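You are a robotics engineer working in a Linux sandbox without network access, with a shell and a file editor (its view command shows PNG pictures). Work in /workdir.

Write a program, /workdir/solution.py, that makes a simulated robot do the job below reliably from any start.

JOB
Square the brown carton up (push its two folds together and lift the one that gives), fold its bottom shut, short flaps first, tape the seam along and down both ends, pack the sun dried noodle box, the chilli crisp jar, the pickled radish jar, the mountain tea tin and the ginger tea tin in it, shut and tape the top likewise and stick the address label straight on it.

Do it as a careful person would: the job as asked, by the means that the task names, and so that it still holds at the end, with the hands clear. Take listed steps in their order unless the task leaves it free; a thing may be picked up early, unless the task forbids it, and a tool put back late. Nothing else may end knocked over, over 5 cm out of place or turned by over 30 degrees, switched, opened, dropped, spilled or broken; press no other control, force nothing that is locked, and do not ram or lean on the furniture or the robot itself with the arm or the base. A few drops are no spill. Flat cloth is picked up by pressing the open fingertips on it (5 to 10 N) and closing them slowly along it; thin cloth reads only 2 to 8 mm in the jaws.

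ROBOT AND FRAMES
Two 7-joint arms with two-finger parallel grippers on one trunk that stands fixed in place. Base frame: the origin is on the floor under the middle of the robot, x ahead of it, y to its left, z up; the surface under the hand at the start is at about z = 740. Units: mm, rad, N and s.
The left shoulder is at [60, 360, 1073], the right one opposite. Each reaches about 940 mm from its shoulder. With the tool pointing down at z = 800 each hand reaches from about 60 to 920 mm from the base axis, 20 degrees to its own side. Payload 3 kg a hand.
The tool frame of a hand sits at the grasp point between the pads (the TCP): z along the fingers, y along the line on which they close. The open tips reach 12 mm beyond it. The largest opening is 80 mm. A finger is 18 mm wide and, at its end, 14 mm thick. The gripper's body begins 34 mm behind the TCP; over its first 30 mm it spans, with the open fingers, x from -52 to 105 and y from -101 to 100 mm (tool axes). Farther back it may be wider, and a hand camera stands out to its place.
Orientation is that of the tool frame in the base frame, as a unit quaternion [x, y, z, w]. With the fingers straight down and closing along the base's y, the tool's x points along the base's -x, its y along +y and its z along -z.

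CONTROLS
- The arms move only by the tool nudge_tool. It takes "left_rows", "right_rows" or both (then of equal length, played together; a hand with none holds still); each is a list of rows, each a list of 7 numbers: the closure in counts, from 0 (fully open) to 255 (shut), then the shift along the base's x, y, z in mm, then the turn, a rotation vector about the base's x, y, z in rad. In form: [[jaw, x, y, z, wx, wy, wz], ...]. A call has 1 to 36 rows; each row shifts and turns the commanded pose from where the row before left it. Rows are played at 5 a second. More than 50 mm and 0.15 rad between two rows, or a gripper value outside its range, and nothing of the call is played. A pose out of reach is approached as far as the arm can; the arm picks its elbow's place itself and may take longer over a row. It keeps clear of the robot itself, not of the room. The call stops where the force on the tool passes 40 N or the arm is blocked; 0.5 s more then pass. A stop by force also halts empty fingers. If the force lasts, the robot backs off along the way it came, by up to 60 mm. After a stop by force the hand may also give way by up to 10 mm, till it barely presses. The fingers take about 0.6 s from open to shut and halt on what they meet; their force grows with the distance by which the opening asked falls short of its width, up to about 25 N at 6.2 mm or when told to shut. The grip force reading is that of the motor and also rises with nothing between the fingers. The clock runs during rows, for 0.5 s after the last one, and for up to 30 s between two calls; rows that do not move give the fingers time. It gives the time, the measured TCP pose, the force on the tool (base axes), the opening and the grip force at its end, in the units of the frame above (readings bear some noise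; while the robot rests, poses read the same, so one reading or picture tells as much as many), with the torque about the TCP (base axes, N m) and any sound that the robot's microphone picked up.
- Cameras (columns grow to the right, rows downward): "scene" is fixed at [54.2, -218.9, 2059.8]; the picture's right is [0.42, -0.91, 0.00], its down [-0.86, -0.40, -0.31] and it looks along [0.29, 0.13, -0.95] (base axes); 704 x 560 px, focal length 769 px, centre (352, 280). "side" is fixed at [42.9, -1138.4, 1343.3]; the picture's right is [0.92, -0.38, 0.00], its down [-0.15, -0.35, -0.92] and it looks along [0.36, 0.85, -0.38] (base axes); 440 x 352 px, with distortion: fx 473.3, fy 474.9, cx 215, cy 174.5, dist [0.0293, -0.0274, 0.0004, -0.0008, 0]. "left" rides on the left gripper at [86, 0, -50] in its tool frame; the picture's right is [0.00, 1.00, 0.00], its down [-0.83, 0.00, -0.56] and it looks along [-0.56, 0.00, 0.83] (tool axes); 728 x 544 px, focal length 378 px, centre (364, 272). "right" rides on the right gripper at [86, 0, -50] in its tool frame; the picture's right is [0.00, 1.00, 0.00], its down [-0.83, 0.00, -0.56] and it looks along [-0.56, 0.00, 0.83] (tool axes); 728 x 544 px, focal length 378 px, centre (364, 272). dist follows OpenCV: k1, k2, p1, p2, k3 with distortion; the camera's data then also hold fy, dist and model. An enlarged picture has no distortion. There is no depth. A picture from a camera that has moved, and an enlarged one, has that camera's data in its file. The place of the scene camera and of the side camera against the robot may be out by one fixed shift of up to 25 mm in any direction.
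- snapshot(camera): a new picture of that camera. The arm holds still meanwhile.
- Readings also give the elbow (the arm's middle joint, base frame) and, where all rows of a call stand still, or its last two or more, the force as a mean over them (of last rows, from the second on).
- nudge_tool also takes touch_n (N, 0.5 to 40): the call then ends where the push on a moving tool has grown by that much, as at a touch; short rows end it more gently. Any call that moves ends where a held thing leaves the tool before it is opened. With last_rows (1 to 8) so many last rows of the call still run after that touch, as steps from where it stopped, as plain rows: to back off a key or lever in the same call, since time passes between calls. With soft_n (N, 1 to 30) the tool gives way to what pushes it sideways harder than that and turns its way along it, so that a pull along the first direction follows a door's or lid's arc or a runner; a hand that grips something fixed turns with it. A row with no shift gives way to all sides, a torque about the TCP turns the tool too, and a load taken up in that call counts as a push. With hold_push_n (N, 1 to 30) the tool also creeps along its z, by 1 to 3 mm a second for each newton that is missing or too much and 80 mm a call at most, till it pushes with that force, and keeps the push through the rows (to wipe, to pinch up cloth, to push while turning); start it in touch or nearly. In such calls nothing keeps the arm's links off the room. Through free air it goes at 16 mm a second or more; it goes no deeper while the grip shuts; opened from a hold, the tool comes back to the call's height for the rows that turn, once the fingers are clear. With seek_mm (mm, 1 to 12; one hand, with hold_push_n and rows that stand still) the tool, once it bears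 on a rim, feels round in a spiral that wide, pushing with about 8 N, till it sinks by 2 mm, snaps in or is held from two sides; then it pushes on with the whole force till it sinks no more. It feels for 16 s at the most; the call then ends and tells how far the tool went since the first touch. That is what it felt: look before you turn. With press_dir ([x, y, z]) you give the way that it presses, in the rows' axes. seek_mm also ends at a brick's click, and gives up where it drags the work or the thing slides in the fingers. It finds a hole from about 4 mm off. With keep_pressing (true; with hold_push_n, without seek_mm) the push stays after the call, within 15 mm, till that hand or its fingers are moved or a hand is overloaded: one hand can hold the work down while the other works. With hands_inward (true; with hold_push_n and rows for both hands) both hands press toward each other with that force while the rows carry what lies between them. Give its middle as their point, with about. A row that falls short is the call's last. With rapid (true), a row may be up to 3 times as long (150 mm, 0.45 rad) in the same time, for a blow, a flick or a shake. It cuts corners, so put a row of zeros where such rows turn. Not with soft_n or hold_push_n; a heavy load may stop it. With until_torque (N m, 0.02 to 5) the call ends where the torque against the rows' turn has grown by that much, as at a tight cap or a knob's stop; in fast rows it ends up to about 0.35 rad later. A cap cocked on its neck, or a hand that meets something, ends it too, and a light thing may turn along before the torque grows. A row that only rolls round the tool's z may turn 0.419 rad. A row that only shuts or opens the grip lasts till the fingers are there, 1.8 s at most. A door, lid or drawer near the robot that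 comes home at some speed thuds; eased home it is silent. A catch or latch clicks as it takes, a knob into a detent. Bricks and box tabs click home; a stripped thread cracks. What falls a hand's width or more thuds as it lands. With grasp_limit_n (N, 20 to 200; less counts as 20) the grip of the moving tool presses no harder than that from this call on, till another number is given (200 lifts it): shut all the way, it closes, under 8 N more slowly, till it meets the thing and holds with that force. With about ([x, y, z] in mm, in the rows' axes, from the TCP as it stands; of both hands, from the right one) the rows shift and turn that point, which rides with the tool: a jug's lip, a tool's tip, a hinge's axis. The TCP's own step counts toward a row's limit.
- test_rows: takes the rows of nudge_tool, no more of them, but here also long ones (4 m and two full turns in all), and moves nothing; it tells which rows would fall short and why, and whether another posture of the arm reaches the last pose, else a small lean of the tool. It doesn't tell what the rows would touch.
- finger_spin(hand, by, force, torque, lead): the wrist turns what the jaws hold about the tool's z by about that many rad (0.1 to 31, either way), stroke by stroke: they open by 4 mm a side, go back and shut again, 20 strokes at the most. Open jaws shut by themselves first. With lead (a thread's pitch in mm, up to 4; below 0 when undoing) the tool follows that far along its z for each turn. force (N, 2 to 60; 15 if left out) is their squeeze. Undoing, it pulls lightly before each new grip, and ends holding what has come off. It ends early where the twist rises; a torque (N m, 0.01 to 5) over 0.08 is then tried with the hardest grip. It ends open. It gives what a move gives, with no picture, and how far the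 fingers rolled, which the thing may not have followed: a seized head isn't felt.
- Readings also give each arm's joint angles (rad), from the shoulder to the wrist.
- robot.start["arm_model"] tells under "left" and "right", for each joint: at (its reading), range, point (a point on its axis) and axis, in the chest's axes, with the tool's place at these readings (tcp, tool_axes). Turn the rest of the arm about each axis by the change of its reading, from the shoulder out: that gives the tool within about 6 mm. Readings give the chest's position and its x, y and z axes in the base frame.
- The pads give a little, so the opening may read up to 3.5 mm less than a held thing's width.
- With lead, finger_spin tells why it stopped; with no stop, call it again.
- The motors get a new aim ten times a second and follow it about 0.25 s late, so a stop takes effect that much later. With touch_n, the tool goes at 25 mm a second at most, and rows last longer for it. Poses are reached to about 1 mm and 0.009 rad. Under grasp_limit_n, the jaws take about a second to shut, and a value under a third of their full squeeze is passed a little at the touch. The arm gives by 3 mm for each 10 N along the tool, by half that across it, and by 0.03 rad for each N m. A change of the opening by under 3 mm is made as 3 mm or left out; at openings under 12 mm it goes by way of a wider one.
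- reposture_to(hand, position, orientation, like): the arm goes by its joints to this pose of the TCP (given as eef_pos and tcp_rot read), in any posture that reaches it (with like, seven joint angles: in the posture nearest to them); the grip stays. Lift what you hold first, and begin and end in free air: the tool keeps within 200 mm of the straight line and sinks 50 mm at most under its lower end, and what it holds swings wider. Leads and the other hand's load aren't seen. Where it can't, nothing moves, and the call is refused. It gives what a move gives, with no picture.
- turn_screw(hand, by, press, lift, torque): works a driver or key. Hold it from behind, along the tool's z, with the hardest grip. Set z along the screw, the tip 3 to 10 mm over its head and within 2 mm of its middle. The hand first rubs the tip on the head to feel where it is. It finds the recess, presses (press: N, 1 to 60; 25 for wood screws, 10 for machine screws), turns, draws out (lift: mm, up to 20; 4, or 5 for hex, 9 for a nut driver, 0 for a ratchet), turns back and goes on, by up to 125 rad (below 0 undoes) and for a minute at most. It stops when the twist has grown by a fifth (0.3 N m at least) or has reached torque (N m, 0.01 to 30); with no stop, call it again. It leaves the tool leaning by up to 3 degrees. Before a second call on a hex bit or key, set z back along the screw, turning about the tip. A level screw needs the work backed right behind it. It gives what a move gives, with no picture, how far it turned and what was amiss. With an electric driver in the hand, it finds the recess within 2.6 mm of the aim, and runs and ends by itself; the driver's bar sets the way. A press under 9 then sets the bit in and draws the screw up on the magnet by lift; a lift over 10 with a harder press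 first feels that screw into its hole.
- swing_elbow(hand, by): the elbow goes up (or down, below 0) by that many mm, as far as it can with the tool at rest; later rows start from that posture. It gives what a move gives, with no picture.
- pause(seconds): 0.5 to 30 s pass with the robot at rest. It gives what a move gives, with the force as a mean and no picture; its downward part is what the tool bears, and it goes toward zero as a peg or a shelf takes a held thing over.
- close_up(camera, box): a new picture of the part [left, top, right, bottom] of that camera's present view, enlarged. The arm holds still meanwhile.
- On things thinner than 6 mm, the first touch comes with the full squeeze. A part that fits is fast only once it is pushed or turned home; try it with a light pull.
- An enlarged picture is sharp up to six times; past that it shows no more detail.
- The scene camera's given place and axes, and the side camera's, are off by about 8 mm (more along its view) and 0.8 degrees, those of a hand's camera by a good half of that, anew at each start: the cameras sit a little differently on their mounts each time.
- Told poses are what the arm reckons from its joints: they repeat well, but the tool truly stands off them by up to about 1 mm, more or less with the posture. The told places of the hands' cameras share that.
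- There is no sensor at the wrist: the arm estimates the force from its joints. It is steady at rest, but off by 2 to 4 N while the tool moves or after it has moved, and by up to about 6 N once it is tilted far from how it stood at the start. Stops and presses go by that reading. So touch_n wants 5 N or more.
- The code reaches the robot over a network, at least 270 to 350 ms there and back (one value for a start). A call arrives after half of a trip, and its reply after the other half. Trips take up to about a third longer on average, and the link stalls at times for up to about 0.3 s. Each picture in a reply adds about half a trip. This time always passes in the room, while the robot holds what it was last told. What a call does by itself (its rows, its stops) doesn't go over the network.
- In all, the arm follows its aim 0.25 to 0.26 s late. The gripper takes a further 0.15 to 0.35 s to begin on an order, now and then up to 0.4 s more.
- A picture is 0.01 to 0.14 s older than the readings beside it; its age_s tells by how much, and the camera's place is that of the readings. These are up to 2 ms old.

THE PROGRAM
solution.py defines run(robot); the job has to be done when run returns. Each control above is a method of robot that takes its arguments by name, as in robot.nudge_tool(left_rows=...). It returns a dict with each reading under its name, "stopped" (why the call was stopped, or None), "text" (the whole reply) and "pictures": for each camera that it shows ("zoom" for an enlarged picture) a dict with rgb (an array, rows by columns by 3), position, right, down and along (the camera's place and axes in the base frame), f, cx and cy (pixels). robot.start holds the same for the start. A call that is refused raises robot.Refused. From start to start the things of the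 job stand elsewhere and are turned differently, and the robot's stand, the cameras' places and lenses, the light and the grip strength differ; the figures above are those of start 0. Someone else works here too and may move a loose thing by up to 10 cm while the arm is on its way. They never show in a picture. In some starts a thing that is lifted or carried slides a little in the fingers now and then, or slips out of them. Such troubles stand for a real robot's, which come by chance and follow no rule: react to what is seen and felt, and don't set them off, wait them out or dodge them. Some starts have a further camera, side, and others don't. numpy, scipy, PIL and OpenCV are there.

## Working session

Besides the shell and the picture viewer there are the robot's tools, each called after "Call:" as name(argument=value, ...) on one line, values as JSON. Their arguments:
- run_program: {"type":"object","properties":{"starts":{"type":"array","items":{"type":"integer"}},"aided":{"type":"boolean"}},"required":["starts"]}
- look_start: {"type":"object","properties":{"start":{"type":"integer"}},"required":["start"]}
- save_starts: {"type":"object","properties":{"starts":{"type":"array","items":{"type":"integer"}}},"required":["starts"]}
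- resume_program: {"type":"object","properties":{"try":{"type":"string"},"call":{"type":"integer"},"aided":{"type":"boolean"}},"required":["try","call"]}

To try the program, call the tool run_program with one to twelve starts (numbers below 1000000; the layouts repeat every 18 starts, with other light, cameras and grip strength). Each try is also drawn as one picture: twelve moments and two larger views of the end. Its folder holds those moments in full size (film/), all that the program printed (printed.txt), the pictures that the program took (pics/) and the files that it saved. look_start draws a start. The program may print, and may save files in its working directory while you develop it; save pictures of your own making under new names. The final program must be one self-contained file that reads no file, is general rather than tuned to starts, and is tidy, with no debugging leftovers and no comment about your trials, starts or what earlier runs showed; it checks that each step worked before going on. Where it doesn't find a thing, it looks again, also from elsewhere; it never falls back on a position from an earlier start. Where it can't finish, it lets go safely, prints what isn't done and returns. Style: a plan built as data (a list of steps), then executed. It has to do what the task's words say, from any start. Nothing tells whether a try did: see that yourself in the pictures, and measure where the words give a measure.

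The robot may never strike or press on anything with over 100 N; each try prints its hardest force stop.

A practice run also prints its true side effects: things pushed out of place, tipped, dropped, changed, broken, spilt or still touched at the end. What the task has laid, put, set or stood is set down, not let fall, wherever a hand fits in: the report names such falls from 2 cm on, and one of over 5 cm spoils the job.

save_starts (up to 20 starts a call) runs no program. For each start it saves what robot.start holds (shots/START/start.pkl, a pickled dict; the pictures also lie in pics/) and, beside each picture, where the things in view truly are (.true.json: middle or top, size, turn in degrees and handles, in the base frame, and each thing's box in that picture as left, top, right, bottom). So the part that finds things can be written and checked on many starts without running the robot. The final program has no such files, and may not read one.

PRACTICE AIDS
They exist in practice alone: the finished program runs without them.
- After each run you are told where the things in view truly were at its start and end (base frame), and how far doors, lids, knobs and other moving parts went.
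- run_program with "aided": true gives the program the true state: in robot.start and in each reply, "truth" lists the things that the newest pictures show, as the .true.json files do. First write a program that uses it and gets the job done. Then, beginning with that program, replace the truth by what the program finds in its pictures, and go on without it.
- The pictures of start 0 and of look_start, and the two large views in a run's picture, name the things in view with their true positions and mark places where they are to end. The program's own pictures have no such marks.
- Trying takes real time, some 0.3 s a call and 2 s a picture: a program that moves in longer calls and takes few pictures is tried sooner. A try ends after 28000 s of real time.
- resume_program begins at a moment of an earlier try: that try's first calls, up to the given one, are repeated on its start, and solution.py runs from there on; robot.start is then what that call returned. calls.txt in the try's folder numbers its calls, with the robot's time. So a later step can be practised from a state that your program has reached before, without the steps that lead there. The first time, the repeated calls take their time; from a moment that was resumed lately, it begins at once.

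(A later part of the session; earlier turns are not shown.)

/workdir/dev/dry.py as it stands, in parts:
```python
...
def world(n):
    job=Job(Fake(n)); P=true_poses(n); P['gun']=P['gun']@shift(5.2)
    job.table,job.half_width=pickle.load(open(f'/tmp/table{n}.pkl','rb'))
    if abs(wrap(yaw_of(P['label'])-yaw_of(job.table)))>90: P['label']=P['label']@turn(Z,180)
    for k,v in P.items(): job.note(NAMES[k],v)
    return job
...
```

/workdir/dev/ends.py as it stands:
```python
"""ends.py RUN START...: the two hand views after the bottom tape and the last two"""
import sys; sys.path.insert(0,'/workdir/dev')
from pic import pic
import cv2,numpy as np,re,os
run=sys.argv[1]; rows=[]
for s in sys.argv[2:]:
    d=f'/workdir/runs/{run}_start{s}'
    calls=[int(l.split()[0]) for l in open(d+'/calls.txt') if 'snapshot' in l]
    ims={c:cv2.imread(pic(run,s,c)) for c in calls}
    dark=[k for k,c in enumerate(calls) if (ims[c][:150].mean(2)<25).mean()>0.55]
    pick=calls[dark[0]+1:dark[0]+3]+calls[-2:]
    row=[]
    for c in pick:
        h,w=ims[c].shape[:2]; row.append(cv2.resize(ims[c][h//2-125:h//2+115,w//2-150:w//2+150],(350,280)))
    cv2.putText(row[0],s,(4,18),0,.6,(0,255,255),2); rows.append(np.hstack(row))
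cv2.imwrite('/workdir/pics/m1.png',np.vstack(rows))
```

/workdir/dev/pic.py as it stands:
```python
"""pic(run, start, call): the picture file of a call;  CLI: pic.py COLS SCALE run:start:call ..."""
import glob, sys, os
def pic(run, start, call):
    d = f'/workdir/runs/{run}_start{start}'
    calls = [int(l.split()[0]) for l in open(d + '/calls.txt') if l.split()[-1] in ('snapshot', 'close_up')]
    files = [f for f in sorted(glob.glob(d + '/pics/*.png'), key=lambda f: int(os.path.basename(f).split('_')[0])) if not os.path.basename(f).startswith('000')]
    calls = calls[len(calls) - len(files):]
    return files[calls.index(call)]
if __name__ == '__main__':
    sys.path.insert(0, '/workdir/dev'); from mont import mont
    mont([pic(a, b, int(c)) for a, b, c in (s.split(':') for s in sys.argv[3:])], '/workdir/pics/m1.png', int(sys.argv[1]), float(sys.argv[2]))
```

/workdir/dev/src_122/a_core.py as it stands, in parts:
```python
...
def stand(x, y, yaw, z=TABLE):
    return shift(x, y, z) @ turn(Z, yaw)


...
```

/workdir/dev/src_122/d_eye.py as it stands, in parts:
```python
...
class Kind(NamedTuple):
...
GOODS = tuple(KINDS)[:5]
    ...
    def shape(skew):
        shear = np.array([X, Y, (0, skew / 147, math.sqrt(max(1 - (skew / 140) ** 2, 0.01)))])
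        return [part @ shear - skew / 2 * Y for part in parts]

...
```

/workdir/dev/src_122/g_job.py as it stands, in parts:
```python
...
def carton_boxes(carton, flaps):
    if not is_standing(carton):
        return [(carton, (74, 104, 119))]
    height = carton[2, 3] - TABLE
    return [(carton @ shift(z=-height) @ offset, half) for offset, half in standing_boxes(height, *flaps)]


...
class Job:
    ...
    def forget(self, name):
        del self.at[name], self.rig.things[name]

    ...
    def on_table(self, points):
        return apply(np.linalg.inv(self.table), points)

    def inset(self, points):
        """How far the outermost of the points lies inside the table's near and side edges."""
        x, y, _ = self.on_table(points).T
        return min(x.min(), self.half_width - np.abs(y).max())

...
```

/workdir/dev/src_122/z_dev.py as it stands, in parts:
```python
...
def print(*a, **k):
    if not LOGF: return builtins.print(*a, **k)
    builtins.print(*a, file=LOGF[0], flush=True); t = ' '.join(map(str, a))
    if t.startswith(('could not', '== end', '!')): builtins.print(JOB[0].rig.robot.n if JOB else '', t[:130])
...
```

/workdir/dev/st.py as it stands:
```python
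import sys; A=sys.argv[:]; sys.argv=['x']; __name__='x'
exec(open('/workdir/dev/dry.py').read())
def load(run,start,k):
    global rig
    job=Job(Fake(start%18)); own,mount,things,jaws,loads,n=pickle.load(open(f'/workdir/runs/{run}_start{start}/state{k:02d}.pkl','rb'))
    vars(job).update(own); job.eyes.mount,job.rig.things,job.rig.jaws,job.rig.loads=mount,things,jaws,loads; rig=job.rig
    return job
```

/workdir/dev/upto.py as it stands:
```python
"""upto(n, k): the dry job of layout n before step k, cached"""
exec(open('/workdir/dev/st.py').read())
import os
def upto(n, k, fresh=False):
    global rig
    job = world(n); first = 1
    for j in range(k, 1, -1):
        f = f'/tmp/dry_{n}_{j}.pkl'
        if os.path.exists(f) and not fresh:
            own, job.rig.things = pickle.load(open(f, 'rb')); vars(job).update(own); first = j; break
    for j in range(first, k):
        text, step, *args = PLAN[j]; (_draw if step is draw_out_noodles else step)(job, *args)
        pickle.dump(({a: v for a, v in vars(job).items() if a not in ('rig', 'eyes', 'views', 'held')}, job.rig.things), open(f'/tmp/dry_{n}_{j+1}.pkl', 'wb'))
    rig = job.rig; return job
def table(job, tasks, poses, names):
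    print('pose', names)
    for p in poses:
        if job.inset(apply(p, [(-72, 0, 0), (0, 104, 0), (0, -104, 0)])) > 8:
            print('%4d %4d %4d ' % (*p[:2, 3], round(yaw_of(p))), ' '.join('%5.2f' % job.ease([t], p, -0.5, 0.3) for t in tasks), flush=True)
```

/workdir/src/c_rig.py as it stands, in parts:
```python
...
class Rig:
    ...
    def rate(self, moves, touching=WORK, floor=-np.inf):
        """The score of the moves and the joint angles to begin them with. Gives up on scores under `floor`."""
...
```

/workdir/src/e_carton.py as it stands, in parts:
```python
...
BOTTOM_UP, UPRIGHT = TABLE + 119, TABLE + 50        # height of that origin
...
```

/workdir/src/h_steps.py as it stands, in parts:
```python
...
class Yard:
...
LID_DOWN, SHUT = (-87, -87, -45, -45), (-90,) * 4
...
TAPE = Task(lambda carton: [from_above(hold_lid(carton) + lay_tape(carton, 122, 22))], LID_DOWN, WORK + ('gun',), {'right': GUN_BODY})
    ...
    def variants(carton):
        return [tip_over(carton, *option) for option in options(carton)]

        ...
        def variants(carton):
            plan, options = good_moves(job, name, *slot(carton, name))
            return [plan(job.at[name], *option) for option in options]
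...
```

```bash
cd /workdir; cat > /tmp/e5.py <<'E'
exec(open('/workdir/dev/upto.py').read())
job=world(15); rig=job.rig; t16=world(16)
for g in GOODS+('flat',): job.forget(g)
rig.loads=TAPE.loads
yaws_=range(-165,-80,15)
def only(moves,h): return [m for m in moves if h in m.ways]
for x in eval(A[1]):
  for y in range(-200,1,50):
    row=[]
    for yaw in yaws_:
        p=stand(x,y,yaw,BOTTOM_UP); rig.things['carton']=carton_boxes(p,LID_DOWN)
        if job.inset(p[None,:3,3])<40: row.append('      .       '); continue
        m=TAPE.variants(p)[0]
        r=rig.rate(only(m,'right'),TAPE.touching)[0]; l=rig.rate(only(m,'left'),TAPE.touching)[0]
        b=rig.rate(m,TAPE.touching)[0] if min(r,l)>-0.1 else -1
        row.append('%4d%4d%4d |'%tuple(np.maximum(-99,100*np.array([r,l,b]))))
    print('%d %4d %s '%(x,y,str(job.on_table(p[:3,3])[:2].round().astype(int)).ljust(10))+''.join(row),flush=True)
print(list(yaws_))
E
time (OMP_NUM_THREADS=1 python3 /tmp/e5.py 560,600 > /tmp/o15 & OMP_NUM_THREADS=1 python3 /tmp/e5.py 640,680 > /tmp/o16; wait); cat /tmp/o15 /tmp/o16
```

```text
560 -200 [44 83]      -8 -99 -99 | -10 -99 -99 | -11 -99 -99 | -99 -99 -99 | -99 -99 -99 | -99 -99 -99 |
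560 -150 [ 79 118]    -8 -99 -99 | -10 -99 -99 |  -9 -99 -99 | -99 -99 -99 | -99 -99 -99 | -99 -38 -99 |
560 -100 [115 153]    -4 -99 -99 | -10 -99 -99 |  -6 -99 -99 | -99 -99 -99 | -99 -70 -99 | -99  50 -99 |
560  -50 [150 189]    -9 -99 -99 | -10 -99 -99 | -11 -99 -99 | -17 -45 -99 | -99  44 -99 | -11  62 -99 |
560    0 [186 224]   -10 -99 -99 | -99 -99 -99 | -10  26 -99 | -12  46 -99 | -99  62 -99 |   5  62   5 |
600 -200 [72 54]       0 -99 -99 | -10 -99 -99 | -11 -99 -99 | -99 -99 -99 | -99 -99 -99 | -99 -99 -99 |
600 -150 [108  90]    12 -99 -99 | -10 -99 -99 | -10 -99 -99 | -99 -99 -99 | -42 -99 -99 | -99 -99 -99 |
600 -100 [143 125]     5 -99 -99 |  -7 -99 -99 | -15 -99 -99 | -99 -99 -99 | -74 -99 -99 | -99 -88 -99 |
600  -50 [178 160]    -3 -99 -99 |  -2 -99 -99 | -55 -99 -99 | -99 -99 -99 | -99 -99 -99 | -99  38 -99 |
600    0 [214 196]    -8 -99 -99 |  -1 -99 -99 |  -5 -99 -99 |  -8 -99 -99 | -99  27 -99 | -99  60 -99 |
[-165, -150, -135, -120, -105, -90]
640 -200 [100  26]     2 -99 -99 |  -6 -99 -99 | -99 -99 -99 | -99 -99 -99 | -99 -99 -99 | -99 -99 -99 |
640 -150 [136  61]    12 -99 -99 |   2 -99 -99 | -12 -99 -99 | -99 -99 -99 |   4 -99 -99 | -99 -99 -99 |
640 -100 [171  97]    16 -99 -99 |   8 -99 -99 |  -9 -99 -99 | -99 -99 -99 |   4 -99 -99 | -99 -99 -99 |
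640  -50 [207 132]     4 -99 -99 |   8 -99 -99 | -99 -99 -99 | -99 -99 -99 | -99 -99 -99 | -99 -99 -99 |
640    0 [242 167]    -3 -99 -99 |   7 -99 -99 | -59 -99 -99 | -99 -99 -99 | -99 -99 -99 | -99 -16 -99 |
680 -200 [129  -2]     3 -99 -99 | -99 -99 -99 | -99 -99 -99 | -99 -99 -99 | -99 -99 -99 | -99 -99 -99 |
680 -150 [164  33]    11 -99 -99 |  -4 -99 -99 | -10 -99 -99 | -99 -99 -99 | -99 -99 -99 | -99 -99 -99 |
680 -100 [200  68]    17 -99 -99 |   5 -99 -99 |  -7 -99 -99 | -99 -99 -99 | -99 -99 -99 | -99 -99 -99 |
680  -50 [235 104]    12 -99 -99 |  16 -99 -99 |  -5 -99 -99 | -99 -99 -99 | -99 -99 -99 | -99 -99 -99 |
680    0 [270 139]     4 -99 -99 |  12 -99 -99 |  -2 -99 -99 | -99 -99 -99 | -99 -99 -99 | -99 -99 -99 |
[-165, -150, -135, -120, -105, -90]
real	0m8.286s
user	0m15.192s
sys	0m0.192s
```

```bash
cd /workdir; python3 dev/mk.py - 99; python3 -c "import ast;ast.parse(open('solution.py').read())"; cp -r src dev/src_123
```

```text
(no output)
```

Call:
run_program(starts=[159,160,168,164])

```text
start 159: the program ran to its end; ended at 199 s after 47 calls; force stops 0; side effects: none; picture: runs/123_start159/film.png
truly, at the start (base frame, mm): brown carton middle [682.0, -95.0, 742.0], turned -45.0 degrees; sun dried noodle box middle [771.0, 49.0, 760.0], turned -45.0 degrees; brown carton inside top [653.0, -125.0, 813.0], turned -45.0 degrees; chilli crisp jar middle [388.0, -39.0, 772.0], turned -172.0 degrees; pickled radish jar middle [477.0, -83.0, 772.0], turned -64.0 degrees; mountain tea tin middle [515.0, 71.0, 774.0], turned -45.0 degrees; ginger tea tin middle [550.0, 13.0, 774.0], turned 121.0 degrees; address label middle [619.0, 121.0, 815.0], turned -45.0 degrees; label feeder middle [642.0, 144.0, 777.0],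 turned -45.0 degrees; brown carton left bottom flap middle [605.0, -131.0, 748.0], turned to 0.0 degrees (shut 90.0, open 0.0); brown carton front bottom flap middle [623.0, -155.0, 742.0], turned to 0.0 degrees (shut 90.0, open 0.0); brown carton left top flap middle [718.0, -18.0, 748.0], turned to 0.0 degrees (shut 90.0, open 0.0); brown carton left wall middle [661.0, -74.0, 748.0], turned to 2.0 degrees (shut 90.0, open 0.0); brown carton front top flap middle [742.0, -36.0, 742.0], turned to 0.0 degrees (shut 90.0, open 0.0); brown carton back bottom flap middle [722.0, -254.0, 751.0], turned to 0.0 degrees (shut 90.0, open 0.0); brown carton right bottom flap middle [746.0, -272.0, 744.0], turned to -0.0 degrees (shut 90.0, open 0.0)
truly, at the end (base frame, mm): brown carton middle [682.0, -95.0, 742.0], turned -45.0 degrees; sun dried noodle box middle [771.0, 49.0, 760.0], turned -45.0 degrees; brown carton inside top [653.0, -125.0, 813.0], turned -45.0 degrees; chilli crisp jar middle [388.0, -39.0, 772.0], turned -172.0 degrees; pickled radish jar middle [477.0, -83.0, 772.0], turned -64.0 degrees; mountain tea tin middle [515.0, 71.0, 774.0], turned -45.0 degrees; ginger tea tin middle [550.0, 13.0, 774.0], turned 121.0 degrees; address label middle [619.0, 121.0, 815.0], turned -45.0 degrees
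truly, parts that move: brown carton left bottom flap turns from 90 (shut) to 0 (open) degrees: 0 at the start, 0 to 0 on the way, 0 at the end; brown carton front bottom flap turns from 90 (shut) to 0 (open) degrees: 0 at the start, 0 to 0 on the way, 0 at the end; brown carton left top flap turns from 90 (shut) to 0 (open) degrees: 0 at the start, 0 to 0 on the way, 0 at the end; brown carton left wall turns from 90 (shut) to 0 (open) degrees: 2 at the start, 2 to 2 on the way, 2 at the end; brown carton front top flap turns from 90 (shut) to 0 (open) degrees: 0 at the start, 0 to 0 on the way, 0 at the end; brown carton back bottom flap turns from 90 (shut) to 0 (open) degrees: 0 at the start, 0 to 0 on the way, 0 at the end; brown carton right bottom flap turns from 90 (shut) to 0 (open) degrees: -0 at the start, -0 to -0 on the way, -0 at the end; brown carton back wall turns from 90 (shut) to 0 (open) degrees: 178 at the start, 178 to 178 on the way, 178 at the end
41 could not choose a place for squaring up: there is no place to square the carton up
44 could not choose a place for squaring up: there is no place to square the carton up
45 could not choose a place for squaring up: there is no place to square the carton up
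46 could not choose a place for squaring up: there is no place to square the carton up

start 160: the program ran to its end; ended at 185 s after 41 calls; force stops 0; side effects: none; picture: runs/123_start160/film.png
truly, at the start (base frame, mm): brown carton middle [684.0, -164.0, 742.0], turned -42.0 degrees; sun dried noodle box middle [839.0, 51.0, 760.0], turned -48.0 degrees; brown carton inside top [656.0, -195.0, 813.0], turned -42.0 degrees; chilli crisp jar middle [451.0, -28.0, 772.0], turned 7.0 degrees; pickled radish jar middle [578.0, -38.0, 772.0], turned 174.0 degrees; mountain tea tin middle [635.0, 51.0, 774.0], turned 42.0 degrees; ginger tea tin middle [519.0, -88.0, 774.0], turned 42.0 degrees; address label middle [701.0, 115.0, 815.0], turned -43.0 degrees; label feeder middle [724.0, 140.0, 777.0], turned -43.0 degrees; brown carton left bottom flap middle [608.0, -203.0, 748.0], turned to 0.0 degrees (shut 90.0, open 0.0); brown carton front bottom flap middle [628.0, -226.0, 742.0], turned to 0.0 degrees (shut 90.0, open 0.0); brown carton left wall middle [662.0, -144.0, 748.0], turned to 2.0 degrees (shut 90.0, open 0.0); brown carton back bottom flap middle [733.0, -319.0, 751.0], turned to 0.0 degrees (shut 90.0, open 0.0); brown carton right bottom flap middle [758.0, -336.0, 744.0], turned to -0.0 degrees (shut 90.0, open 0.0); brown carton back wall middle [789.0, -257.0, 751.0], turned to 178.0 degrees (shut 90.0, open 0.0); brown carton left top flap middle [715.0, -84.0, 748.0], turned to 0.0 degrees (shut 90.0, open 0.0)
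truly, at the end (base frame, mm): brown carton middle [684.0, -164.0, 742.0], turned -42.0 degrees; sun dried noodle box middle [839.0, 51.0, 760.0], turned -48.0 degrees; brown carton inside top [656.0, -195.0, 813.0], turned -42.0 degrees; chilli crisp jar middle [451.0, -28.0, 772.0], turned 7.0 degrees; pickled radish jar middle [578.0, -38.0, 772.0], turned 174.0 degrees; mountain tea tin middle [635.0, 51.0, 774.0], turned 42.0 degrees; ginger tea tin middle [519.0, -88.0, 774.0], turned 42.0 degrees; address label middle [701.0, 115.0, 815.0], turned -43.0 degrees
truly, parts that move: brown carton left bottom flap turns from 90 (shut) to 0 (open) degrees: 0 at the start, 0 to 0 on the way, 0 at the end; brown carton front bottom flap turns from 90 (shut) to 0 (open) degrees: 0 at the start, 0 to 0 on the way, 0 at the end; brown carton left wall turns from 90 (shut) to 0 (open) degrees: 2 at the start, 2 to 2 on the way, 2 at the end; brown carton back bottom flap turns from 90 (shut) to 0 (open) degrees: 0 at the start, 0 to 0 on the way, 0 at the end; brown carton right bottom flap turns from 90 (shut) to 0 (open) degrees: -0 at the start, -0 to -0 on the way, -0 at the end; brown carton back wall turns from 90 (shut) to 0 (open) degrees: 178 at the start, 178 to 178 on the way, 178 at the end; brown carton left top flap turns from 90 (shut) to 0 (open) degrees: 0 at the start, 0 to 0 on the way, 0 at the end; brown carton right wall turns from 90 (shut) to 0 (open) degrees: 2 at the start, 2 to 2 on the way, 2 at the end
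33 could not choose a place for squaring up: there is no place to square the carton up
38 could not choose a place for squaring up: there is no place to square the carton up
39 could not choose a place for squaring up: there is no place to square the carton up
40 could not choose a place for squaring up: there is no place to square the carton up

start 168: the program ran to its end; ended at 2233 s after 954 calls; force stops 0; side effects: none; picture: runs/123_start168/film.png
truly, at the start (base frame, mm): brown carton middle [468.0, -113.0, 742.0], turned -70.0 degrees; sun dried noodle box middle [630.0, -60.0, 760.0], turned -90.0 degrees; brown carton inside top [428.0, -128.0, 813.0], turned -70.0 degrees; chilli crisp jar middle [330.0, 44.0, 772.0], turned 72.0 degrees; pickled radish jar middle [370.0, 162.0, 772.0], turned 112.0 degrees; mountain tea tin middle [488.0, 137.0, 774.0], turned -91.0 degrees; ginger tea tin middle [418.0, 45.0, 774.0], turned -45.0 degrees; address label middle [619.0, 108.0, 815.0], turned -92.0 degrees; brown carton back wall middle [516.0, -245.0, 751.0], turned to 178.0 degrees (shut 90.0, open 0.0); red tape gun middle [469.0, -430.0, 769.0], turned 8.0 degrees; brown carton back top flap middle [594.0, -216.0, 751.0], turned to 0.0 degrees (shut 90.0, open 0.0); brown carton right top flap middle [601.0, -245.0, 744.0], turned to -0.0 degrees (shut 90.0, open 0.0); brown carton right bottom flap middle [451.0, -300.0, 744.0], turned to -0.0 degrees (shut 90.0, open 0.0); brown carton back bottom flap middle [437.0, -273.0, 751.0], turned to 0.0 degrees (shut 90.0, open 0.0); carton leaflet middle [774.0, -200.0, 873.0], turned -90.0 degrees; label feeder middle [652.0, 106.0, 777.0], turned -92.0 degrees
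truly, at the end (base frame, mm): brown carton middle [496.0, -196.0, 790.0], turned -92.0 degrees; sun dried noodle box middle [425.0, -191.0, 763.0], turned 178.0 degrees; brown carton inside top [424.0, -194.0, 748.0], turned -92.0 degrees; chilli crisp jar middle [455.0, -242.0, 779.0], turned -51.0 degrees; pickled radish jar middle [391.0, -240.0, 779.0], turned 110.0 degrees; mountain tea tin middle [460.0, -145.0, 781.0], turned -2.0 degrees; ginger tea tin middle [396.0, -143.0, 781.0], turned -92.0 degrees; address label middle [460.0, -194.0, 840.0], turned 178.0 degrees
truly, parts that move: brown carton back wall turns from 90 (shut) to 0 (open) degrees: 178 at the start, 45.1 to 178 on the way, 88.5 at the end; brown carton back top flap turns from 90 (shut) to 0 (open) degrees: 0 at the start, -129.8 to 90.3 on the way, 90.2 at the end; brown carton right top flap turns from 90 (shut) to 0 (open) degrees: -0 at the start, -136.8 to 103.1 on the way, 89.9 at the end; brown carton right bottom flap turns from 90 (shut) to 0 (open) degrees: -0 at the start, -0 to 112.7 on the way, 89.7 at the end; brown carton back bottom flap turns from 90 (shut) to 0 (open) degrees: 0 at the start, -2 to 90.3 on the way, 90 at the end; brown carton left top flap turns from 90 (shut) to 0 (open) degrees: 0 at the start, -147.4 to 104.3 on the way, 89.9 at the end; brown carton left bottom flap turns from 90 (shut) to 0 (open) degrees: 0 at the start, 0 to 110.7 on the way, 89.7 at the end; brown carton front bottom flap turns from 90 (shut) to 0 (open) degrees: 0 at the start, -0.2 to 90.4 on the way, 90 at the end
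954 == end (call 954)

start 164: the program ran to its end; ended at 2182 s after 931 calls; force stops 0; side effects: none; picture: runs/123_start164/film.png
truly, at the start (base frame, mm): brown carton middle [416.0, -226.0, 742.0], turned -81.0 degrees; sun dried noodle box middle [626.0, -190.0, 760.0], turned -88.0 degrees; brown carton inside top [374.0, -232.0, 813.0], turned -81.0 degrees; chilli crisp jar middle [331.0, -36.0, 772.0], turned -12.0 degrees; pickled radish jar middle [318.0, 46.0, 772.0], turned -145.0 degrees; mountain tea tin middle [403.0, 46.0, 774.0], turned -154.0 degrees; ginger tea tin middle [467.0, -37.0, 774.0], turned -97.0 degrees; address label middle [578.0, -2.0, 815.0], turned -93.0 degrees; label feeder middle [611.0, -4.0, 777.0], turned -93.0 degrees; brown carton back top flap middle [520.0, -352.0, 751.0], turned to 0.0 degrees (shut 90.0, open 0.0); brown carton back wall middle [437.0, -364.0, 751.0], turned to 178.0 degrees (shut 90.0, open 0.0); brown carton right wall middle [442.0, -394.0, 744.0], turned to 2.0 degrees (shut 90.0, open 0.0); brown carton front top flap middle [499.0, -213.0, 742.0], turned to 0.0 degrees (shut 90.0, open 0.0); brown carton left top flap middle [490.0, -184.0, 748.0], turned to 0.0 degrees (shut 90.0, open 0.0); brown carton back bottom flap middle [354.0, -377.0, 751.0], turned to 0.0 degrees (shut 90.0, open 0.0); brown carton left wall middle [411.0, -196.0, 748.0], turned to 2.0 degrees (shut 90.0, open 0.0)
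truly, at the end (base frame, mm): brown carton middle [493.0, -210.0, 790.0], turned -90.0 degrees; sun dried noodle box middle [423.0, -207.0, 763.0], turned 0.0 degrees; brown carton inside top [421.0, -210.0, 748.0], turned -90.0 degrees; chilli crisp jar middle [453.0, -257.0, 779.0], turned 17.0 degrees; pickled radish jar middle [389.0, -257.0, 779.0], turned 154.0 degrees; mountain tea tin middle [453.0, -161.0, 781.0], turned -91.0 degrees; ginger tea tin middle [389.0, -161.0, 781.0], turned -91.0 degrees; address label middle [456.0, -212.0, 840.0], turned -179.0 degrees; brown carton right top flap middle [421.0, -275.0, 834.0], turned to 89.9 degrees (shut 90.0, open 0.0)
truly, parts that move: brown carton back top flap turns from 90 (shut) to 0 (open) degrees: 0 at the start, -129.9 to 90.4 on the way, 90.2 at the end; brown carton back wall turns from 90 (shut) to 0 (open) degrees: 178 at the start, 45 to 178 on the way, 89.3 at the end; brown carton right wall turns from 90 (shut) to 0 (open) degrees: 2 at the start, 2 to 135 on the way, 90.7 at the end; brown carton front top flap turns from 90 (shut) to 0 (open) degrees: 0 at the start, -129.5 to 90.2 on the way, 90.1 at the end; brown carton left top flap turns from 90 (shut) to 0 (open) degrees: 0 at the start, -140.3 to 104.3 on the way, 89.8 at the end; brown carton back bottom flap turns from 90 (shut) to 0 (open) degrees: 0 at the start, -1.9 to 90.3 on the way, 90 at the end; brown carton left wall turns from 90 (shut) to 0 (open) degrees: 2 at the start, 2 to 135 on the way, 90.7 at the end; brown carton left bottom flap turns from 90 (shut) to 0 (open) degrees: 0 at the start, 0 to 112.5 on the way, 89.7 at the end
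146 could not put the noodle box aside: stopped in row 5 (left hand): the held thing left the tool; the commanded pose is now the meas
931 == end (call 931)
```

```bash
cd /workdir; python3 dev/ends.py 123 168 164; ls -l --time-style=full-iso runs/123*/state00.pkl runs/123*/log.txt | cut -c30-
```

```text
8 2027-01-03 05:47:56.202522013 +0000 runs/123_start159/log.txt
3 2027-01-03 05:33:43.667780594 +0000 runs/123_start159/state00.pkl
6 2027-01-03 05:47:01.234524482 +0000 runs/123_start160/log.txt
3 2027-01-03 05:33:44.086560281 +0000 runs/123_start160/state00.pkl
0 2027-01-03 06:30:46.798467964 +0000 runs/123_start164/log.txt
3 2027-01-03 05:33:44.218729067 +0000 runs/123_start164/state00.pkl
6 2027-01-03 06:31:52.526879608 +0000 runs/123_start168/log.txt
3 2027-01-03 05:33:44.314560271 +0000 runs/123_start168/state00.pkl
```

View /workdir/pics/m1.png

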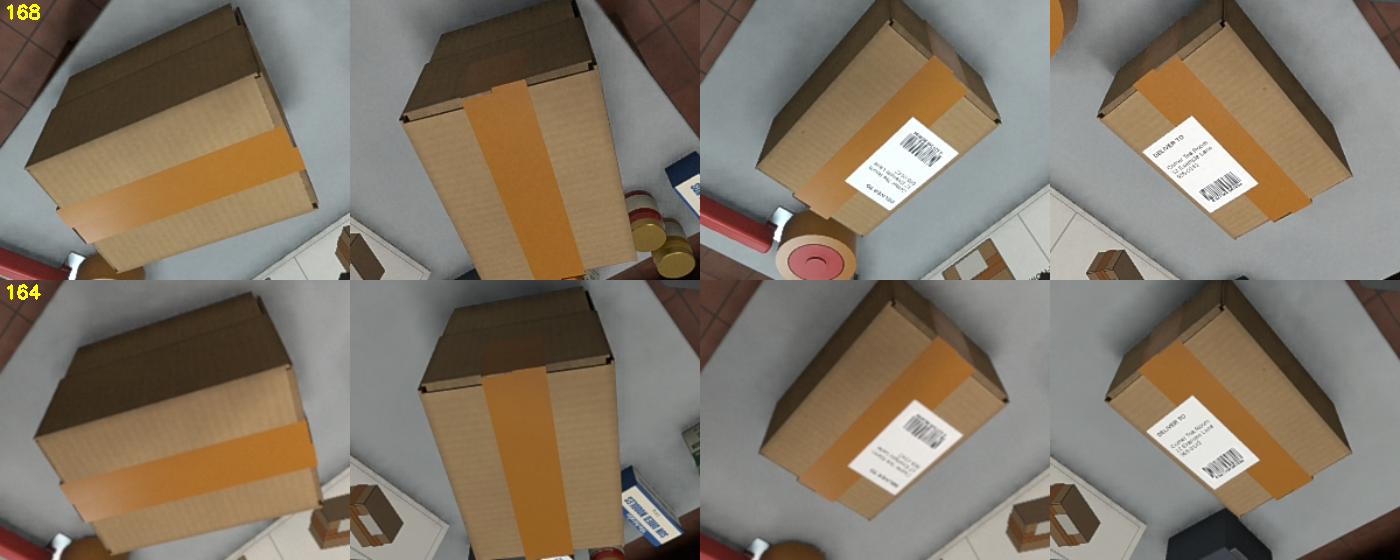

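```bash
cd /workdir; for r in 115 116 117 118; do for d in runs/${r}_*; do echo $d $(date -r $(ls $d/state*.pkl | head -1) +%T) $(date -r $(ls $d/state*.pkl | tail -1) +%T); done; done 2>/dev/null; nproc; ls runs/123_start168/film | tail -4; python3 - <<'E'
import cv2,numpy as np,glob
ims=[]
for d in ['123_start168','123_start164','122_start152','122_start154','122_start155']:
    z=sorted(glob.glob(f'/workdir/runs/{d}/pics/*zoom.png'),key=lambda f:int(f.split('/')[-1].split('_')[0]))
    im=cv2.imread(z[-1]); h,w=im.shape[:2]; ims.append(cv2.resize(im[h//5:h*4//5,w//4:w*3//4],(400,380)))
ims.append(ims[0]*0)
cv2.imwrite('/workdir/pics/m1.png',np.vstack([np.hstack(ims[:3]),np.hstack(ims[3:])]))
E
```

```text
runs/115_start97
runs/116_start97
runs/117_start91
runs/118_start109 23:10:38 00:23:44
runs/118_start110 23:10:37 00:02:16
runs/118_start112 23:10:37 00:20:05
runs/118_start113 23:10:37 00:21:56
runs/118_start115 23:11:02 00:20:06
2
08_1225s.png
09_1516s.png
10_1878s.png
11_2233s.png
```

View /workdir/pics/m1.png

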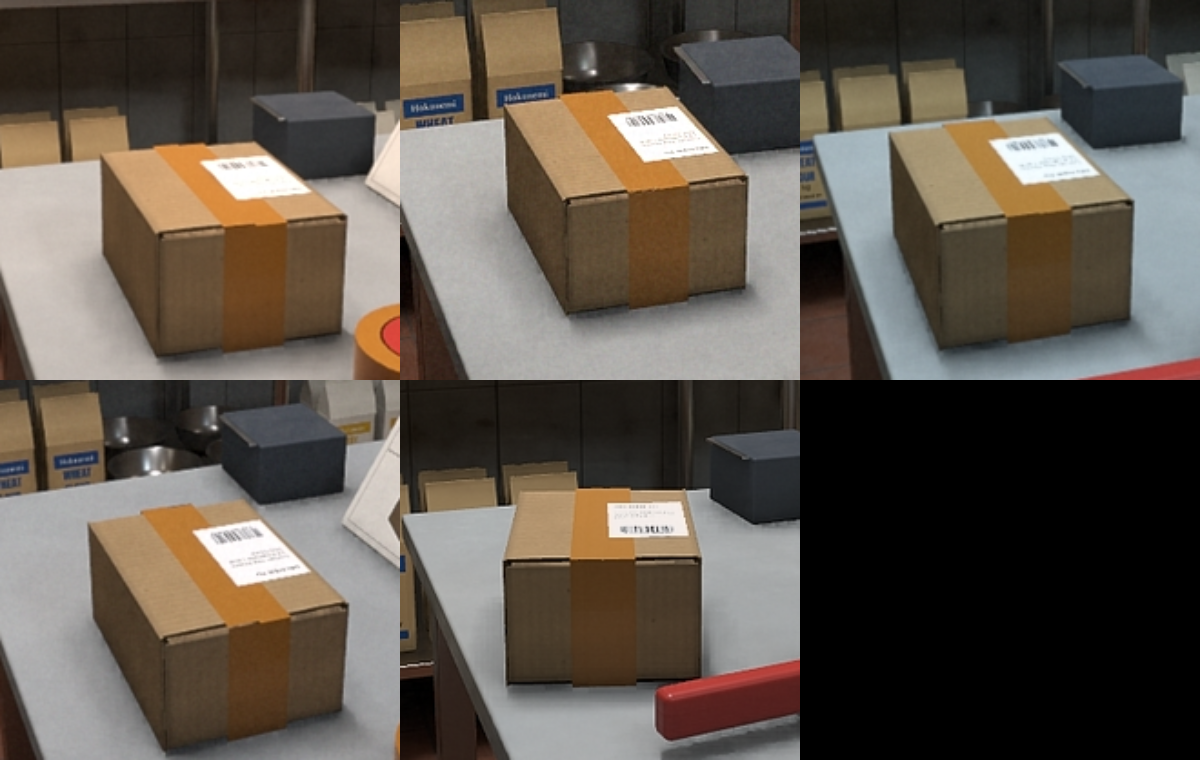

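```bash
cd /workdir; cat src/d_eye.py; free -g; for f in runs/1[12]*/log.txt; do grep -q "left the tool" $f && { echo $f; grep -B4 "^could not.*left the tool" $f | cut -c1-90; }; done
```

```text
# ---------------------------------------------------------------- seeing

def block(low, high):
    """The corners of a box."""
    return np.array([(x, y, z) for x in (low[0], high[0]) for y in (low[1], high[1]) for z in (low[2], high[2])], float)


def drum(radius, low, high):
    return np.array([(*np.multiply(radius, cos_sin(a)), z) for a in range(0, 360, 15) for z in (low, high)])


def ramp(values, zero, one):
    return np.clip((values - zero) / (one - zero), 0, 1)


def tint(red, yellow, spread):
    """How near a pixel's tone (redness, yellowness, brightness; the table's is 0) comes to this colour."""
    return lambda tone: ramp(np.hypot(tone[..., 0] - red, tone[..., 1] - yellow), spread * 1.5, spread * 0.5)


def either(*colours):
    return lambda tone: np.max([colour(tone) for colour in colours], axis=0)


class View:
    """A picture of a hand's camera, taken with the jaws open."""

    def __init__(self, hand, picture):
        self.hand, self.focal, self.centre = hand, picture['f'], vec(picture['cx'] - 0.5, picture['cy'] - 0.5)
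        self.pose = shift(*picture['position'])
        self.pose[:3, :3] = np.column_stack([picture['right'], picture['down'], picture['along']])
        red, green, blue = np.log(cv2.GaussianBlur(np.float32(picture['rgb']), (0, 0), 0.7) + 4).transpose(2, 0, 1)
        tone = np.dstack([red - green, green - blue, green])
        rows, columns = np.indices(green.shape)
        self.open = np.float32((rows < self.centre[1] + 0.27 * self.focal) | (abs(columns - self.centre[0]) < 0.32 * self.focal))
        grey = tone[(np.abs(tone[..., :2]).max(-1) < 0.14) & (green > 4.4) & (self.open > 0)]
        grey = grey[grey[:, :2].sum(1) < np.percentile(grey[:, :2].sum(1), 70)] if len(grey) > 99 else vec(0, 0, 5)[None]
        self.tone = tone - np.float32(np.median(grey, axis=0))

    def project(self, points, mount):
        """`mount` is how the camera sits off its told place: a shift and a rotation vector in degrees."""
        seen = apply(np.linalg.inv(self.pose), points) - mount[:3]
        seen = seen - np.cross(np.radians(mount[3:]), seen)
        return self.centre + self.focal * seen[..., :2] / np.maximum(seen[..., 2:], 20)


def sample(image, pixels):
    return cv2.remap(image, np.float32(np.clip(pixels, -9, 9999)), None, cv2.INTER_LINEAR)


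def outline_points(parts):
    """Points on the outline of convex parts in a picture: weights on their corners, and outward normals."""
    corners, cover = np.vstack(parts), np.zeros((1400, 1600), np.uint8)
    weights, normals, first = [], [], 0
    for part in parts:
        hull = cv2.convexHull(np.float32(part), returnPoints=False).ravel() + first
        cv2.fillConvexPoly(cover, np.int32(np.round((corners[hull] + 400) * 8)), 1, shift=3)
        for a, b in zip(hull, np.roll(hull, -1)):
            edge = corners[b] - corners[a]
            count = int(np.clip(np.linalg.norm(edge) / 4 + 0.5, 0, 200))
            for share in (np.arange(count) + 0.5) / max(count, 1):
                weights.append(np.bincount([a, b], [1 - share, share], len(corners)))
                normals.append(unit([edge[1], -edge[0]]))
        first += len(part)
    weights, normals = np.reshape(weights, (-1, len(corners))), np.reshape(normals, (-1, 2))
    column, row = np.clip(np.int32(weights @ corners + 2.5 * normals + 400.5), 0, [1599, 1399]).T
    return weights[cover[row, column] == 0], normals[cover[row, column] == 0]


class Sight(NamedTuple):
    values: np.ndarray              # x, y, yaw and what else the shape takes
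    support: float                  # the share of the outline at which the pictures show an edge

    @property
    def pose(self):
        return stand(*self.values[:3])


class Eyes:
    """Finds things in the pictures of the hands' cameras."""

    def __init__(self):
        self.mount = {hand: np.zeros(6) for hand in HANDS}

    def chart(self, views, colour, height, frame, size, cell):
        """A grid about the frame on a level plane; for each point its share of the colour and whether it is seen."""
        xs, ys = [np.arange(-half, half + 1, cell) for half in size]
        points = apply(frame, np.stack(np.broadcast_arrays(xs[:, None], ys[None], height), -1))
        total = count = 0
        for view in views:
            pixels = view.project(points, self.mount[view.hand])
            seen = sample(view.open, pixels)
            total, count = total + seen * sample(np.float32(colour(view.tone)), pixels), count + seen
        return points, np.dstack([total / np.maximum(count, 0.5), np.minimum(count, 1)])

    def spot(self, views, colour, height, patches, rims, frame, size, yaws, cell=3, allowed=None):
        """Where level patches show most of the colour and their rims least: (x, y, yaw, contrast)."""
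        def stencil(polygons, yaw):
            mask = np.zeros((2 * reach + 1,) * 2, np.float32)
            for polygon in polygons:
                hull = cv2.convexHull(np.float32(apply(turn(Z, yaw), polygon)[:, 1::-1] / cell + reach))
                cv2.fillConvexPoly(mask, np.int32(hull * 8), 1, shift=3)
            return mask

        def mean(mask, unseen):
            sums = cv2.filter2D(chart, -1, mask / mask.sum(), borderType=cv2.BORDER_CONSTANT)
            return sums[..., 0] / (sums[..., 1] + unseen * (1 - sums[..., 1]))

        points, chart = self.chart(views, colour, height, frame, size, cell)
        reach, best = int(np.linalg.norm(np.vstack(rims)[:, :2], axis=1).max() / cell) + 1, []
        barred = 0 if allowed is None else 2 * ~allowed(points)
        for yaw in yaws:
            inside = stencil(patches, yaw)
            match = mean(inside, 0.5) - mean(stencil(rims, yaw) * (1 - inside), 0.04) - barred
            k = np.unravel_index(match.argmax(), match.shape)
            best.append((*points[k][:2], yaw_of(frame) + yaw, match[k]))
        return vec(*max(best, key=lambda found: found[3]))

    def fit(self, views, colour, shape, guess, doubt, reaches=(10, 6, 4, 2.5, 2.5), calibrate=False):
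        """Moves the outline of shape(*further values), stood at x, y and yaw, onto the edges of the colour."""
        def corners(state, view):
            parts = apply(stand(*state[:3]), np.vstack(shape(*state[3:n])))
            return view.project(parts, state[n:].reshape(2, 6)[HANDS.index(view.hand)])

        n, maps = len(guess), [np.float32(colour(view.tone)) for view in views]
        state = prior = np.concatenate([guess, *self.mount.values()])
        doubt = np.r_[doubt, [4, 4, 4, 0.45, 0.45, 0.45] * 2][:n + 12 * calibrate]
        cuts = np.cumsum([len(part) for part in shape(*guess[3:])])[:-1]
        for reach in reaches:
            slopes, offsets, strengths, whole = [], [], [], 0
            for view, image in zip(views, maps):
                here = corners(state, view)
                weights, normals = outline_points(np.split(here, cuts))
                steps = np.arange(-reach - 2.5, reach + 2.6, 0.5)
                across = (weights @ here)[:, None] + steps[:, None] * normals[:, None]
                seen = sample(view.open, across).min(1) > 0.9 if len(across) else []
                if np.any(seen):
                    whole = max(whole, len(seen))
                    drop = cv2.filter2D(sample(image, across[seen]), -1, vec(1, 1, 1, 1, 1, 0, -1, -1, -1, -1, -1)[None] / 5)
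                    best = np.argmax(drop[:, 5:-5] * (1 - 0.3 * np.abs(steps[5:-5]) / reach), axis=1) + 5
                    moved = [corners(state + 0.1 * step, view) - here for step in np.eye(len(state))[:len(doubt)]]
                    slopes.append(np.einsum('pc,kcd,pd->pk', weights[seen], moved, normals[seen], optimize=True) / 0.1)
                    offsets.append(steps[best])
                    strengths.append(drop[np.arange(len(best)), best])
            if not slopes:
                return Sight(state[:n], 0)
            slopes, offsets, strengths = np.vstack(slopes), np.concatenate(offsets), np.concatenate(strengths)
            change, drift = np.zeros(len(doubt)), (state - prior)[:len(doubt)]
            for scale in (reach, reach / 2, reach / 3, reach / 3):
                weighted = slopes.T * ramp(strengths, 0.2, 0.5) / (1 + ((offsets - slopes @ change) / scale) ** 2) / 4
                change = np.linalg.solve(weighted @ slopes + np.diag(doubt ** -2.0), weighted @ offsets - drift / doubt ** 2)
            state = state + np.r_[change, np.zeros(len(state) - len(doubt))]
        self.mount = dict(zip(HANDS, state[n:].reshape(2, 6)))
        shown = (strengths > 0.3) & (np.abs(offsets - slopes @ change) < 1.6)
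        return Sight(state[:n], shown.sum() / max(len(shown), 0.8 * whole))


# ---------------------------------------------------------------- the things, as the cameras see them

def band(channel, zero, one):
    """A colour that grows with a mix of redness, yellowness and brightness."""
    return lambda tone: ramp(tone @ np.float32(channel), zero, one)


def all_of(*colours):
    return lambda tone: np.prod([colour(tone) for colour in colours], axis=0)


def solid(colour):
    """The colour with the gaps in its print filled."""
    return lambda tone: cv2.morphologyEx(np.float32(colour(tone)), cv2.MORPH_CLOSE, np.ones((21, 21)))


REDNESS, YELLOWNESS, BRIGHTNESS = np.eye(3)
BROWN = tint(0.23, 0.32, 0.17)
RED = all_of(band(REDNESS, 0.35, 0.65), band((-0.15, 1, 0), 0.2, 0.08))
GREEN = band(REDNESS, -0.1, -0.3)
ORANGE = all_of(band(REDNESS, 0.42, 0.55), band(YELLOWNESS, 0.3, 0.45))
GOLD = all_of(band(REDNESS, 0.4, 0.3), band(REDNESS, -0.15, -0.05), either(
    band(YELLOWNESS, 0.4, 0.55), all_of(band(BRIGHTNESS, 0.3, 0.45), band(YELLOWNESS, 0.08, 0.18))))
BLUE = all_of(band((1, 1, 0), -0.25, -0.5), band(YELLOWNESS, -0.08, -0.2))
WHITE = all_of(band(BRIGHTNESS, 0, 0.3), tint(0, 0, 0.12))
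GREY = all_of(band(BRIGHTNESS, -0.9, -0.6), tint(0, 0, 0.17))
WARM = band((1, 1, 0), 0.02, 0.09)


class Kind(NamedTuple):
    colour: object
    parts: list                     # convex bodies that show the colour, in the thing's frame on the table
    period: float                   # the turn after which it looks the same
    size: np.ndarray = None         # half sizes
    mark: object = None             # a colour that tells it from other things, if its own does not


TIN = [block((-21.7, -21.7, 0), (21.7, 21.7, 68))], 90, vec(23.5, 23.5, 34)
JAR = Kind(GOLD, [drum(23, 55, 64)], 10, vec(25, 25, 32))
KINDS = {
    'noodle box': Kind(either(BLUE, tint(0.06, 0.17, 0.09)), [block((-57, -21, 2), (57, 21, 40))], 180, vec(58, 22, 20),
                       solid(BLUE)),
    'chilli jar': JAR, 'radish jar': JAR, 'mountain tin': Kind(GREEN, *TIN), 'ginger tin': Kind(ORANGE, *TIN),
    'gun': Kind(RED, [drum(36.2, 54, 55), block((-187.6, -36.3, 15), (-60.4, -18.3, 44))], 360),
    'label': Kind(WHITE, [block((-50, -31, 75), (50, 31, 75.5))], 180),
    'flat': Kind(BROWN, [np.array([(x, y, z) for x in (-118, 118) for y, z in
                                   ((168.4, 3), (168.4, 4), (30, 10), (-167.2, 13.5), (-167.2, 3))])], 180)}
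GOODS = tuple(KINDS)[:5]
ROOM = stand(600, -100, 0), (480, 560)              # where the work may lie: frame and half sizes


def find(eyes, views, name, frame=ROOM[0], size=ROOM[1], allowed=None):
    """Seeks a thing in a part of the table. Of the yaws that look the same it gets the one nearest to the frame's."""
    kind = KINDS[name]
    tops = [part[part[:, 2] > part[:, 2].max() - 11] for part in kind.parts]
    rims = [top + 9 * np.sign(top - top.mean(0)) for top in tops]
    yaws = np.arange(-kind.period / 2, kind.period / 2, 10 if kind.period <= 90 else 5) if kind.period > 10 else [0]
    guess = eyes.spot(views, kind.mark or kind.colour, np.mean([top[:, 2].mean() for top in tops]), tops, rims,
                      frame, size, yaws, 4 if name in ('flat', 'gun') else 3, allowed)
    best, doubt = Sight(guess[:3], 0), (20, 20, 10 if len(yaws) > 1 else 0.01)
    nearby = [guess[:3] + sign * offset for offset in 15 * np.eye(3)[:2 + (len(yaws) > 1)] for sign in (1, -1)]
    for k, start in enumerate([guess[:3], np.r_[frame[:2, 3], yaw_of(frame)], *nearby]):
        if guess[3] > 0.2 and (k < 2 or best.support < 0.5):
            sight = eyes.fit(views, kind.colour, lambda: kind.parts, start, doubt, (12, 8, 5, 3, 2.5, 2.5))
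            if sight.support > best.support and (allowed is None or allowed(sight.pose[:3, 3])):
                best = sight
    return best


def find_table(eyes, views, flat):
    """Its frame, in the middle of the near edge with x across that edge, and half its width."""
    def slab(half, near=0, far=140):
        return block((near, -half, -3), (far, half, 0))

    guess = eyes.spot(views, either(GREY, BROWN), 0, [slab(365)], [slab(405, -40)], flat, (600, 640), range(-45, 46, 3), 8,
                      lambda points: np.linalg.norm(points - flat[:3, 3], axis=-1) < 330)
    return eyes.fit(views, GREY, lambda half: [slab(half, 0, 3000)], np.r_[guess[:3], 365], (30, 30, 10, 20), (20, 12, 6, 3))


def find_leaflet(eyes, views, table):
    """The middle of its foot, with x away from the robot."""
    guess = eyes.spot(views, all_of(WARM, GREY), 0, [block((0, -210, 0), (25, 210, 0))], [block((-20, -240, 0), (25, 240, 0))],
                      table @ shift(420), (130, 400), (-2, 0, 2), 3,
                      lambda points: (np.abs(apply(np.linalg.inv(table), points) - (420, -30, 0)) < 90).all(-1))
    plate = np.array([(x, y, z) for x, z in ((3, 0), (14, 30)) for y in (-210, 210)], float)
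    return eyes.fit(views, WARM, lambda: [plate], guess[:3], (10, 20, 1), (6, 4, 2.5))


HINGES = [(turn(Z, 90) @ shift(102, 0, 44), 66.5), (turn(Z, -90) @ shift(102, 0, 44), 66.5),
          (shift(72, 0, 48), 96.3), (turn(Z, 180) @ shift(72, 0, 48), 96.3)]


def standing_boxes(height, *flaps):
    """A carton whose frame is that high over the table, with its left, right, far and near flaps leaning outward."""
    return [(shift(z=height / 2 + 24.5), (72.3, 101.3, height / 2 + 24.5))] + [
        (shift(z=height) @ hinge @ turn(Y, angle) @ shift(z=35.5), (2, half, 35.5)) for (hinge, half), angle in zip(HINGES, flaps)]


def standing_parts(height):
    return lambda *flaps: [apply(pose, block(-vec(*half), half)) for pose, half in standing_boxes(height, *flaps)]


def lying_parts(shut):
    """A carton on its side, with its far end shut or open. Its upper wall lies `skew` to the left of the lower."""
    def shape(skew):
        shear = np.array([X, Y, (0, skew / 147, math.sqrt(max(1 - (skew / 140) ** 2, 0.01)))])
        return [part @ shear - skew / 2 * Y for part in parts]

    parts = [block((-46, -103.5, 0), (46, 103.5, 147)), block((-118, -98, 0), (52 if shut else 118, 98, 147)),
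             block((-115, -103.5, 8), (46 if shut else 115, 103.5, 139))]
    return shape


def flap_angles(eyes, views, shape, values):
    """The carton's values, with each flap turned to where its outline covers the most brown and the least else."""
    def cover(view, parts):
        mask = np.zeros(view.open.shape, np.uint8)
        for part in parts:
            hull = cv2.convexHull(np.float32(view.project(apply(stand(*values[:3]), part), eyes.mount[view.hand])))
            cv2.fillConvexPoly(mask, np.int32(hull), 1)
        return mask > 0

    values, gains = values.copy(), [(BROWN(view.tone) - 0.5) * view.open for view in views]
    for k in (2, 3, 0, 1) * 2:
        parts, angles = shape(*values[3:]), np.r_[values[3 + k], -85:120:10]
        free = [gain * ~cover(view, parts[:k + 1] + parts[k + 2:]) for view, gain in zip(views, gains)]
        scores = [sum(gain[cover(view, [shape(*[angle] * 4)[k + 1]])].sum() for view, gain in zip(views, free)) for angle in angles]
        values[3 + k] = angles[np.argmax(scores - 1.5 * np.abs(angles - angles[0]) - 150 * (angles != angles[0]))]
    return values


def find_carton(eyes, views, shape, guess, doubt):
    """Seeks the carton where it is expected, then all round that place."""
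    def fitted(start, reaches):
        sights = [eyes.fit(views, BROWN, shape, start, doubt, reaches + (10, 6, 4, 2.5, 2.5))]
        if len(start) == 7:
            turned = flap_angles(eyes, views, shape, sights[0].values)
            sights += [eyes.fit(views, BROWN, shape, turned, doubt)] if any(turned != sights[0].values) else []
        return sights

    sights = fitted(guess, (16,))
    if max(sight.support for sight in sights) < 0.65:
        body = shape(*guess[3:])[0]
        rough = eyes.spot(views, BROWN, body[:, 2].mean(), [body], [body + 50 * np.sign(body)], stand(*guess[:3]),
                          (330, 330), [0], 6)
        starts = [(*rough[:2], guess[2] + yaw) for yaw in (0, 20, -20, 40, -40)]
        for start in starts + [guess[:3] + sign * offset for offset in (35 * X, 35 * Y) for sign in (1, -1)]:
            sights += fitted(np.r_[start, guess[3:]], (40, 30, 20, 14))
    return max(sights, key=lambda sight: sight.support)
               total        used        free      shared  buff/cache   available
Mem:               3           0           3           0           0           3
Swap:              0           0           0
runs/113_start72/log.txt
 68 r [341  55 797] F[1 2 2] w49
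 69 r [342  54 800] F[ 1  0 -1] w49
 70 r [341  55 830] F[1 0 1] w49
 71 r [293 116 830] F[2 1 0] w35 stopped in row 4 (right hand): the held thing left the to
could not put the goods aside: stopped in row 4 (right hand): the held thing left the tool
--
120 r [353 165 798] F[0 1 1] w63
121 r [353 165 798] F[0 1 1] w49
122 r [354 164 800] F[ 0  0 -1] w49
123 r [353 164 830] F[ 1 -1  0] w43 stopped in row 2 (right hand): the held thing left the
could not put the goods aside: stopped in row 2 (right hand): the held thing left the tool
runs/113_start75/log.txt
247 r [641 -69 782] F[0 0 0] w43
248 r [640 -69 785] F[-1  0 -1] w43
249 r [641 -69 865] F[ 1  0 -3] w43
250 r [ 608 -148  866] F[ 1  0 -1] w37 heard: thud stopped in row 5 (right hand): the held
could not put the noodle box aside: stopped in row 5 (right hand): the held thing left the
runs/113_start76/log.txt
 83 r [330  52 798] F[-1 -1  1] w60
 84 r [330  52 798] F[-1 -1  1] w47
 85 r [330  52 801] F[-2 -1 -1] w47
 86 r [330  52 881] F[-2  0  0] w42 stopped in row 4 (right hand): the held thing left the
could not put the goods aside: stopped in row 4 (right hand): the held thing left the tool
runs/114_start92/log.txt
 86 r [318  47 798] F[0 0 0] w49
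 87 r [318  47 801] F[ 1  0 -2] w49
 88 r [318  47 830] F[ 0  0 -2] w49
 89 r [293  66 831] F[ 0 -1  0] w43 stopped in row 2 (right hand): the held thing left the
could not put the goods aside: stopped in row 2 (right hand): the held thing left the tool
runs/120_start135/log.txt
594 l [340 144 798] F[1 0 0] w63
595 l [340 144 798] F[ 1 -1 -1] w49
596 l [340 144 801] F[ 1  0 -3] w49
597 l [340 144 859] F[ 0  0 -2] w30 stopped in row 4 (left hand): the held thing left the 
could not pack the radish jar: stopped in row 4 (left hand): the held thing left the tool;
--
805 r [ 511 -442  824] F[-3  2 -1] w50
806 r [ 510 -442  769] F[ 0 -1 -1] w50
807 r [ 510 -443  769] F[-1 -1 -1] w22
808 r [ 510 -442  824] F[ 0 -1 -1] w14 stopped in row 6 (right hand): the held thing left 
could not tape the top: stopped in row 6 (right hand): the held thing left the tool; the c
runs/121_start143/log.txt
 84 l [533 -48 798] F[ 0 -1  0] w47
 85 l [534 -48 801] F[ 0 -1 -1] w47
 86 l [533 -48 830] F[-1  0  0] w47
 87 l [432  66 830] F[ 0 -1  1] w41 stopped in row 8 (left hand): the held thing left the 
could not put the goods aside: stopped in row 8 (left hand): the held thing left the tool;
runs/122_start152/log.txt
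838 r [ 483 -430  869] F[ 1  0 -3] w22
840 r [ 483 -431 1089] F[ 2 -1 -4] w22
842 r [ 483 -431 1090] F[ 3  1 -4] w22
844 r [ 419 -491 1140] F[0 0 2] w0 [-0.2 -0.5 -0.1  2.4 -0.1  1.3 -0.2] heard: thud stoppe
could not tape the top: stopped (right hand): the held thing left the tool; the commanded 
runs/123_start164/log.txt
143 l [ 581 -190  781] F[1 2 2] w57
144 l [ 581 -190  782] F[1 2 2] w43
145 l [ 580 -190  784] F[0 2 0] w43
146 l [ 581 -190  869] F[0 3 3] w30 stopped in row 5 (left hand): the held thing left the 
could not put the noodle box aside: stopped in row 5 (left hand): the held thing left the 
```

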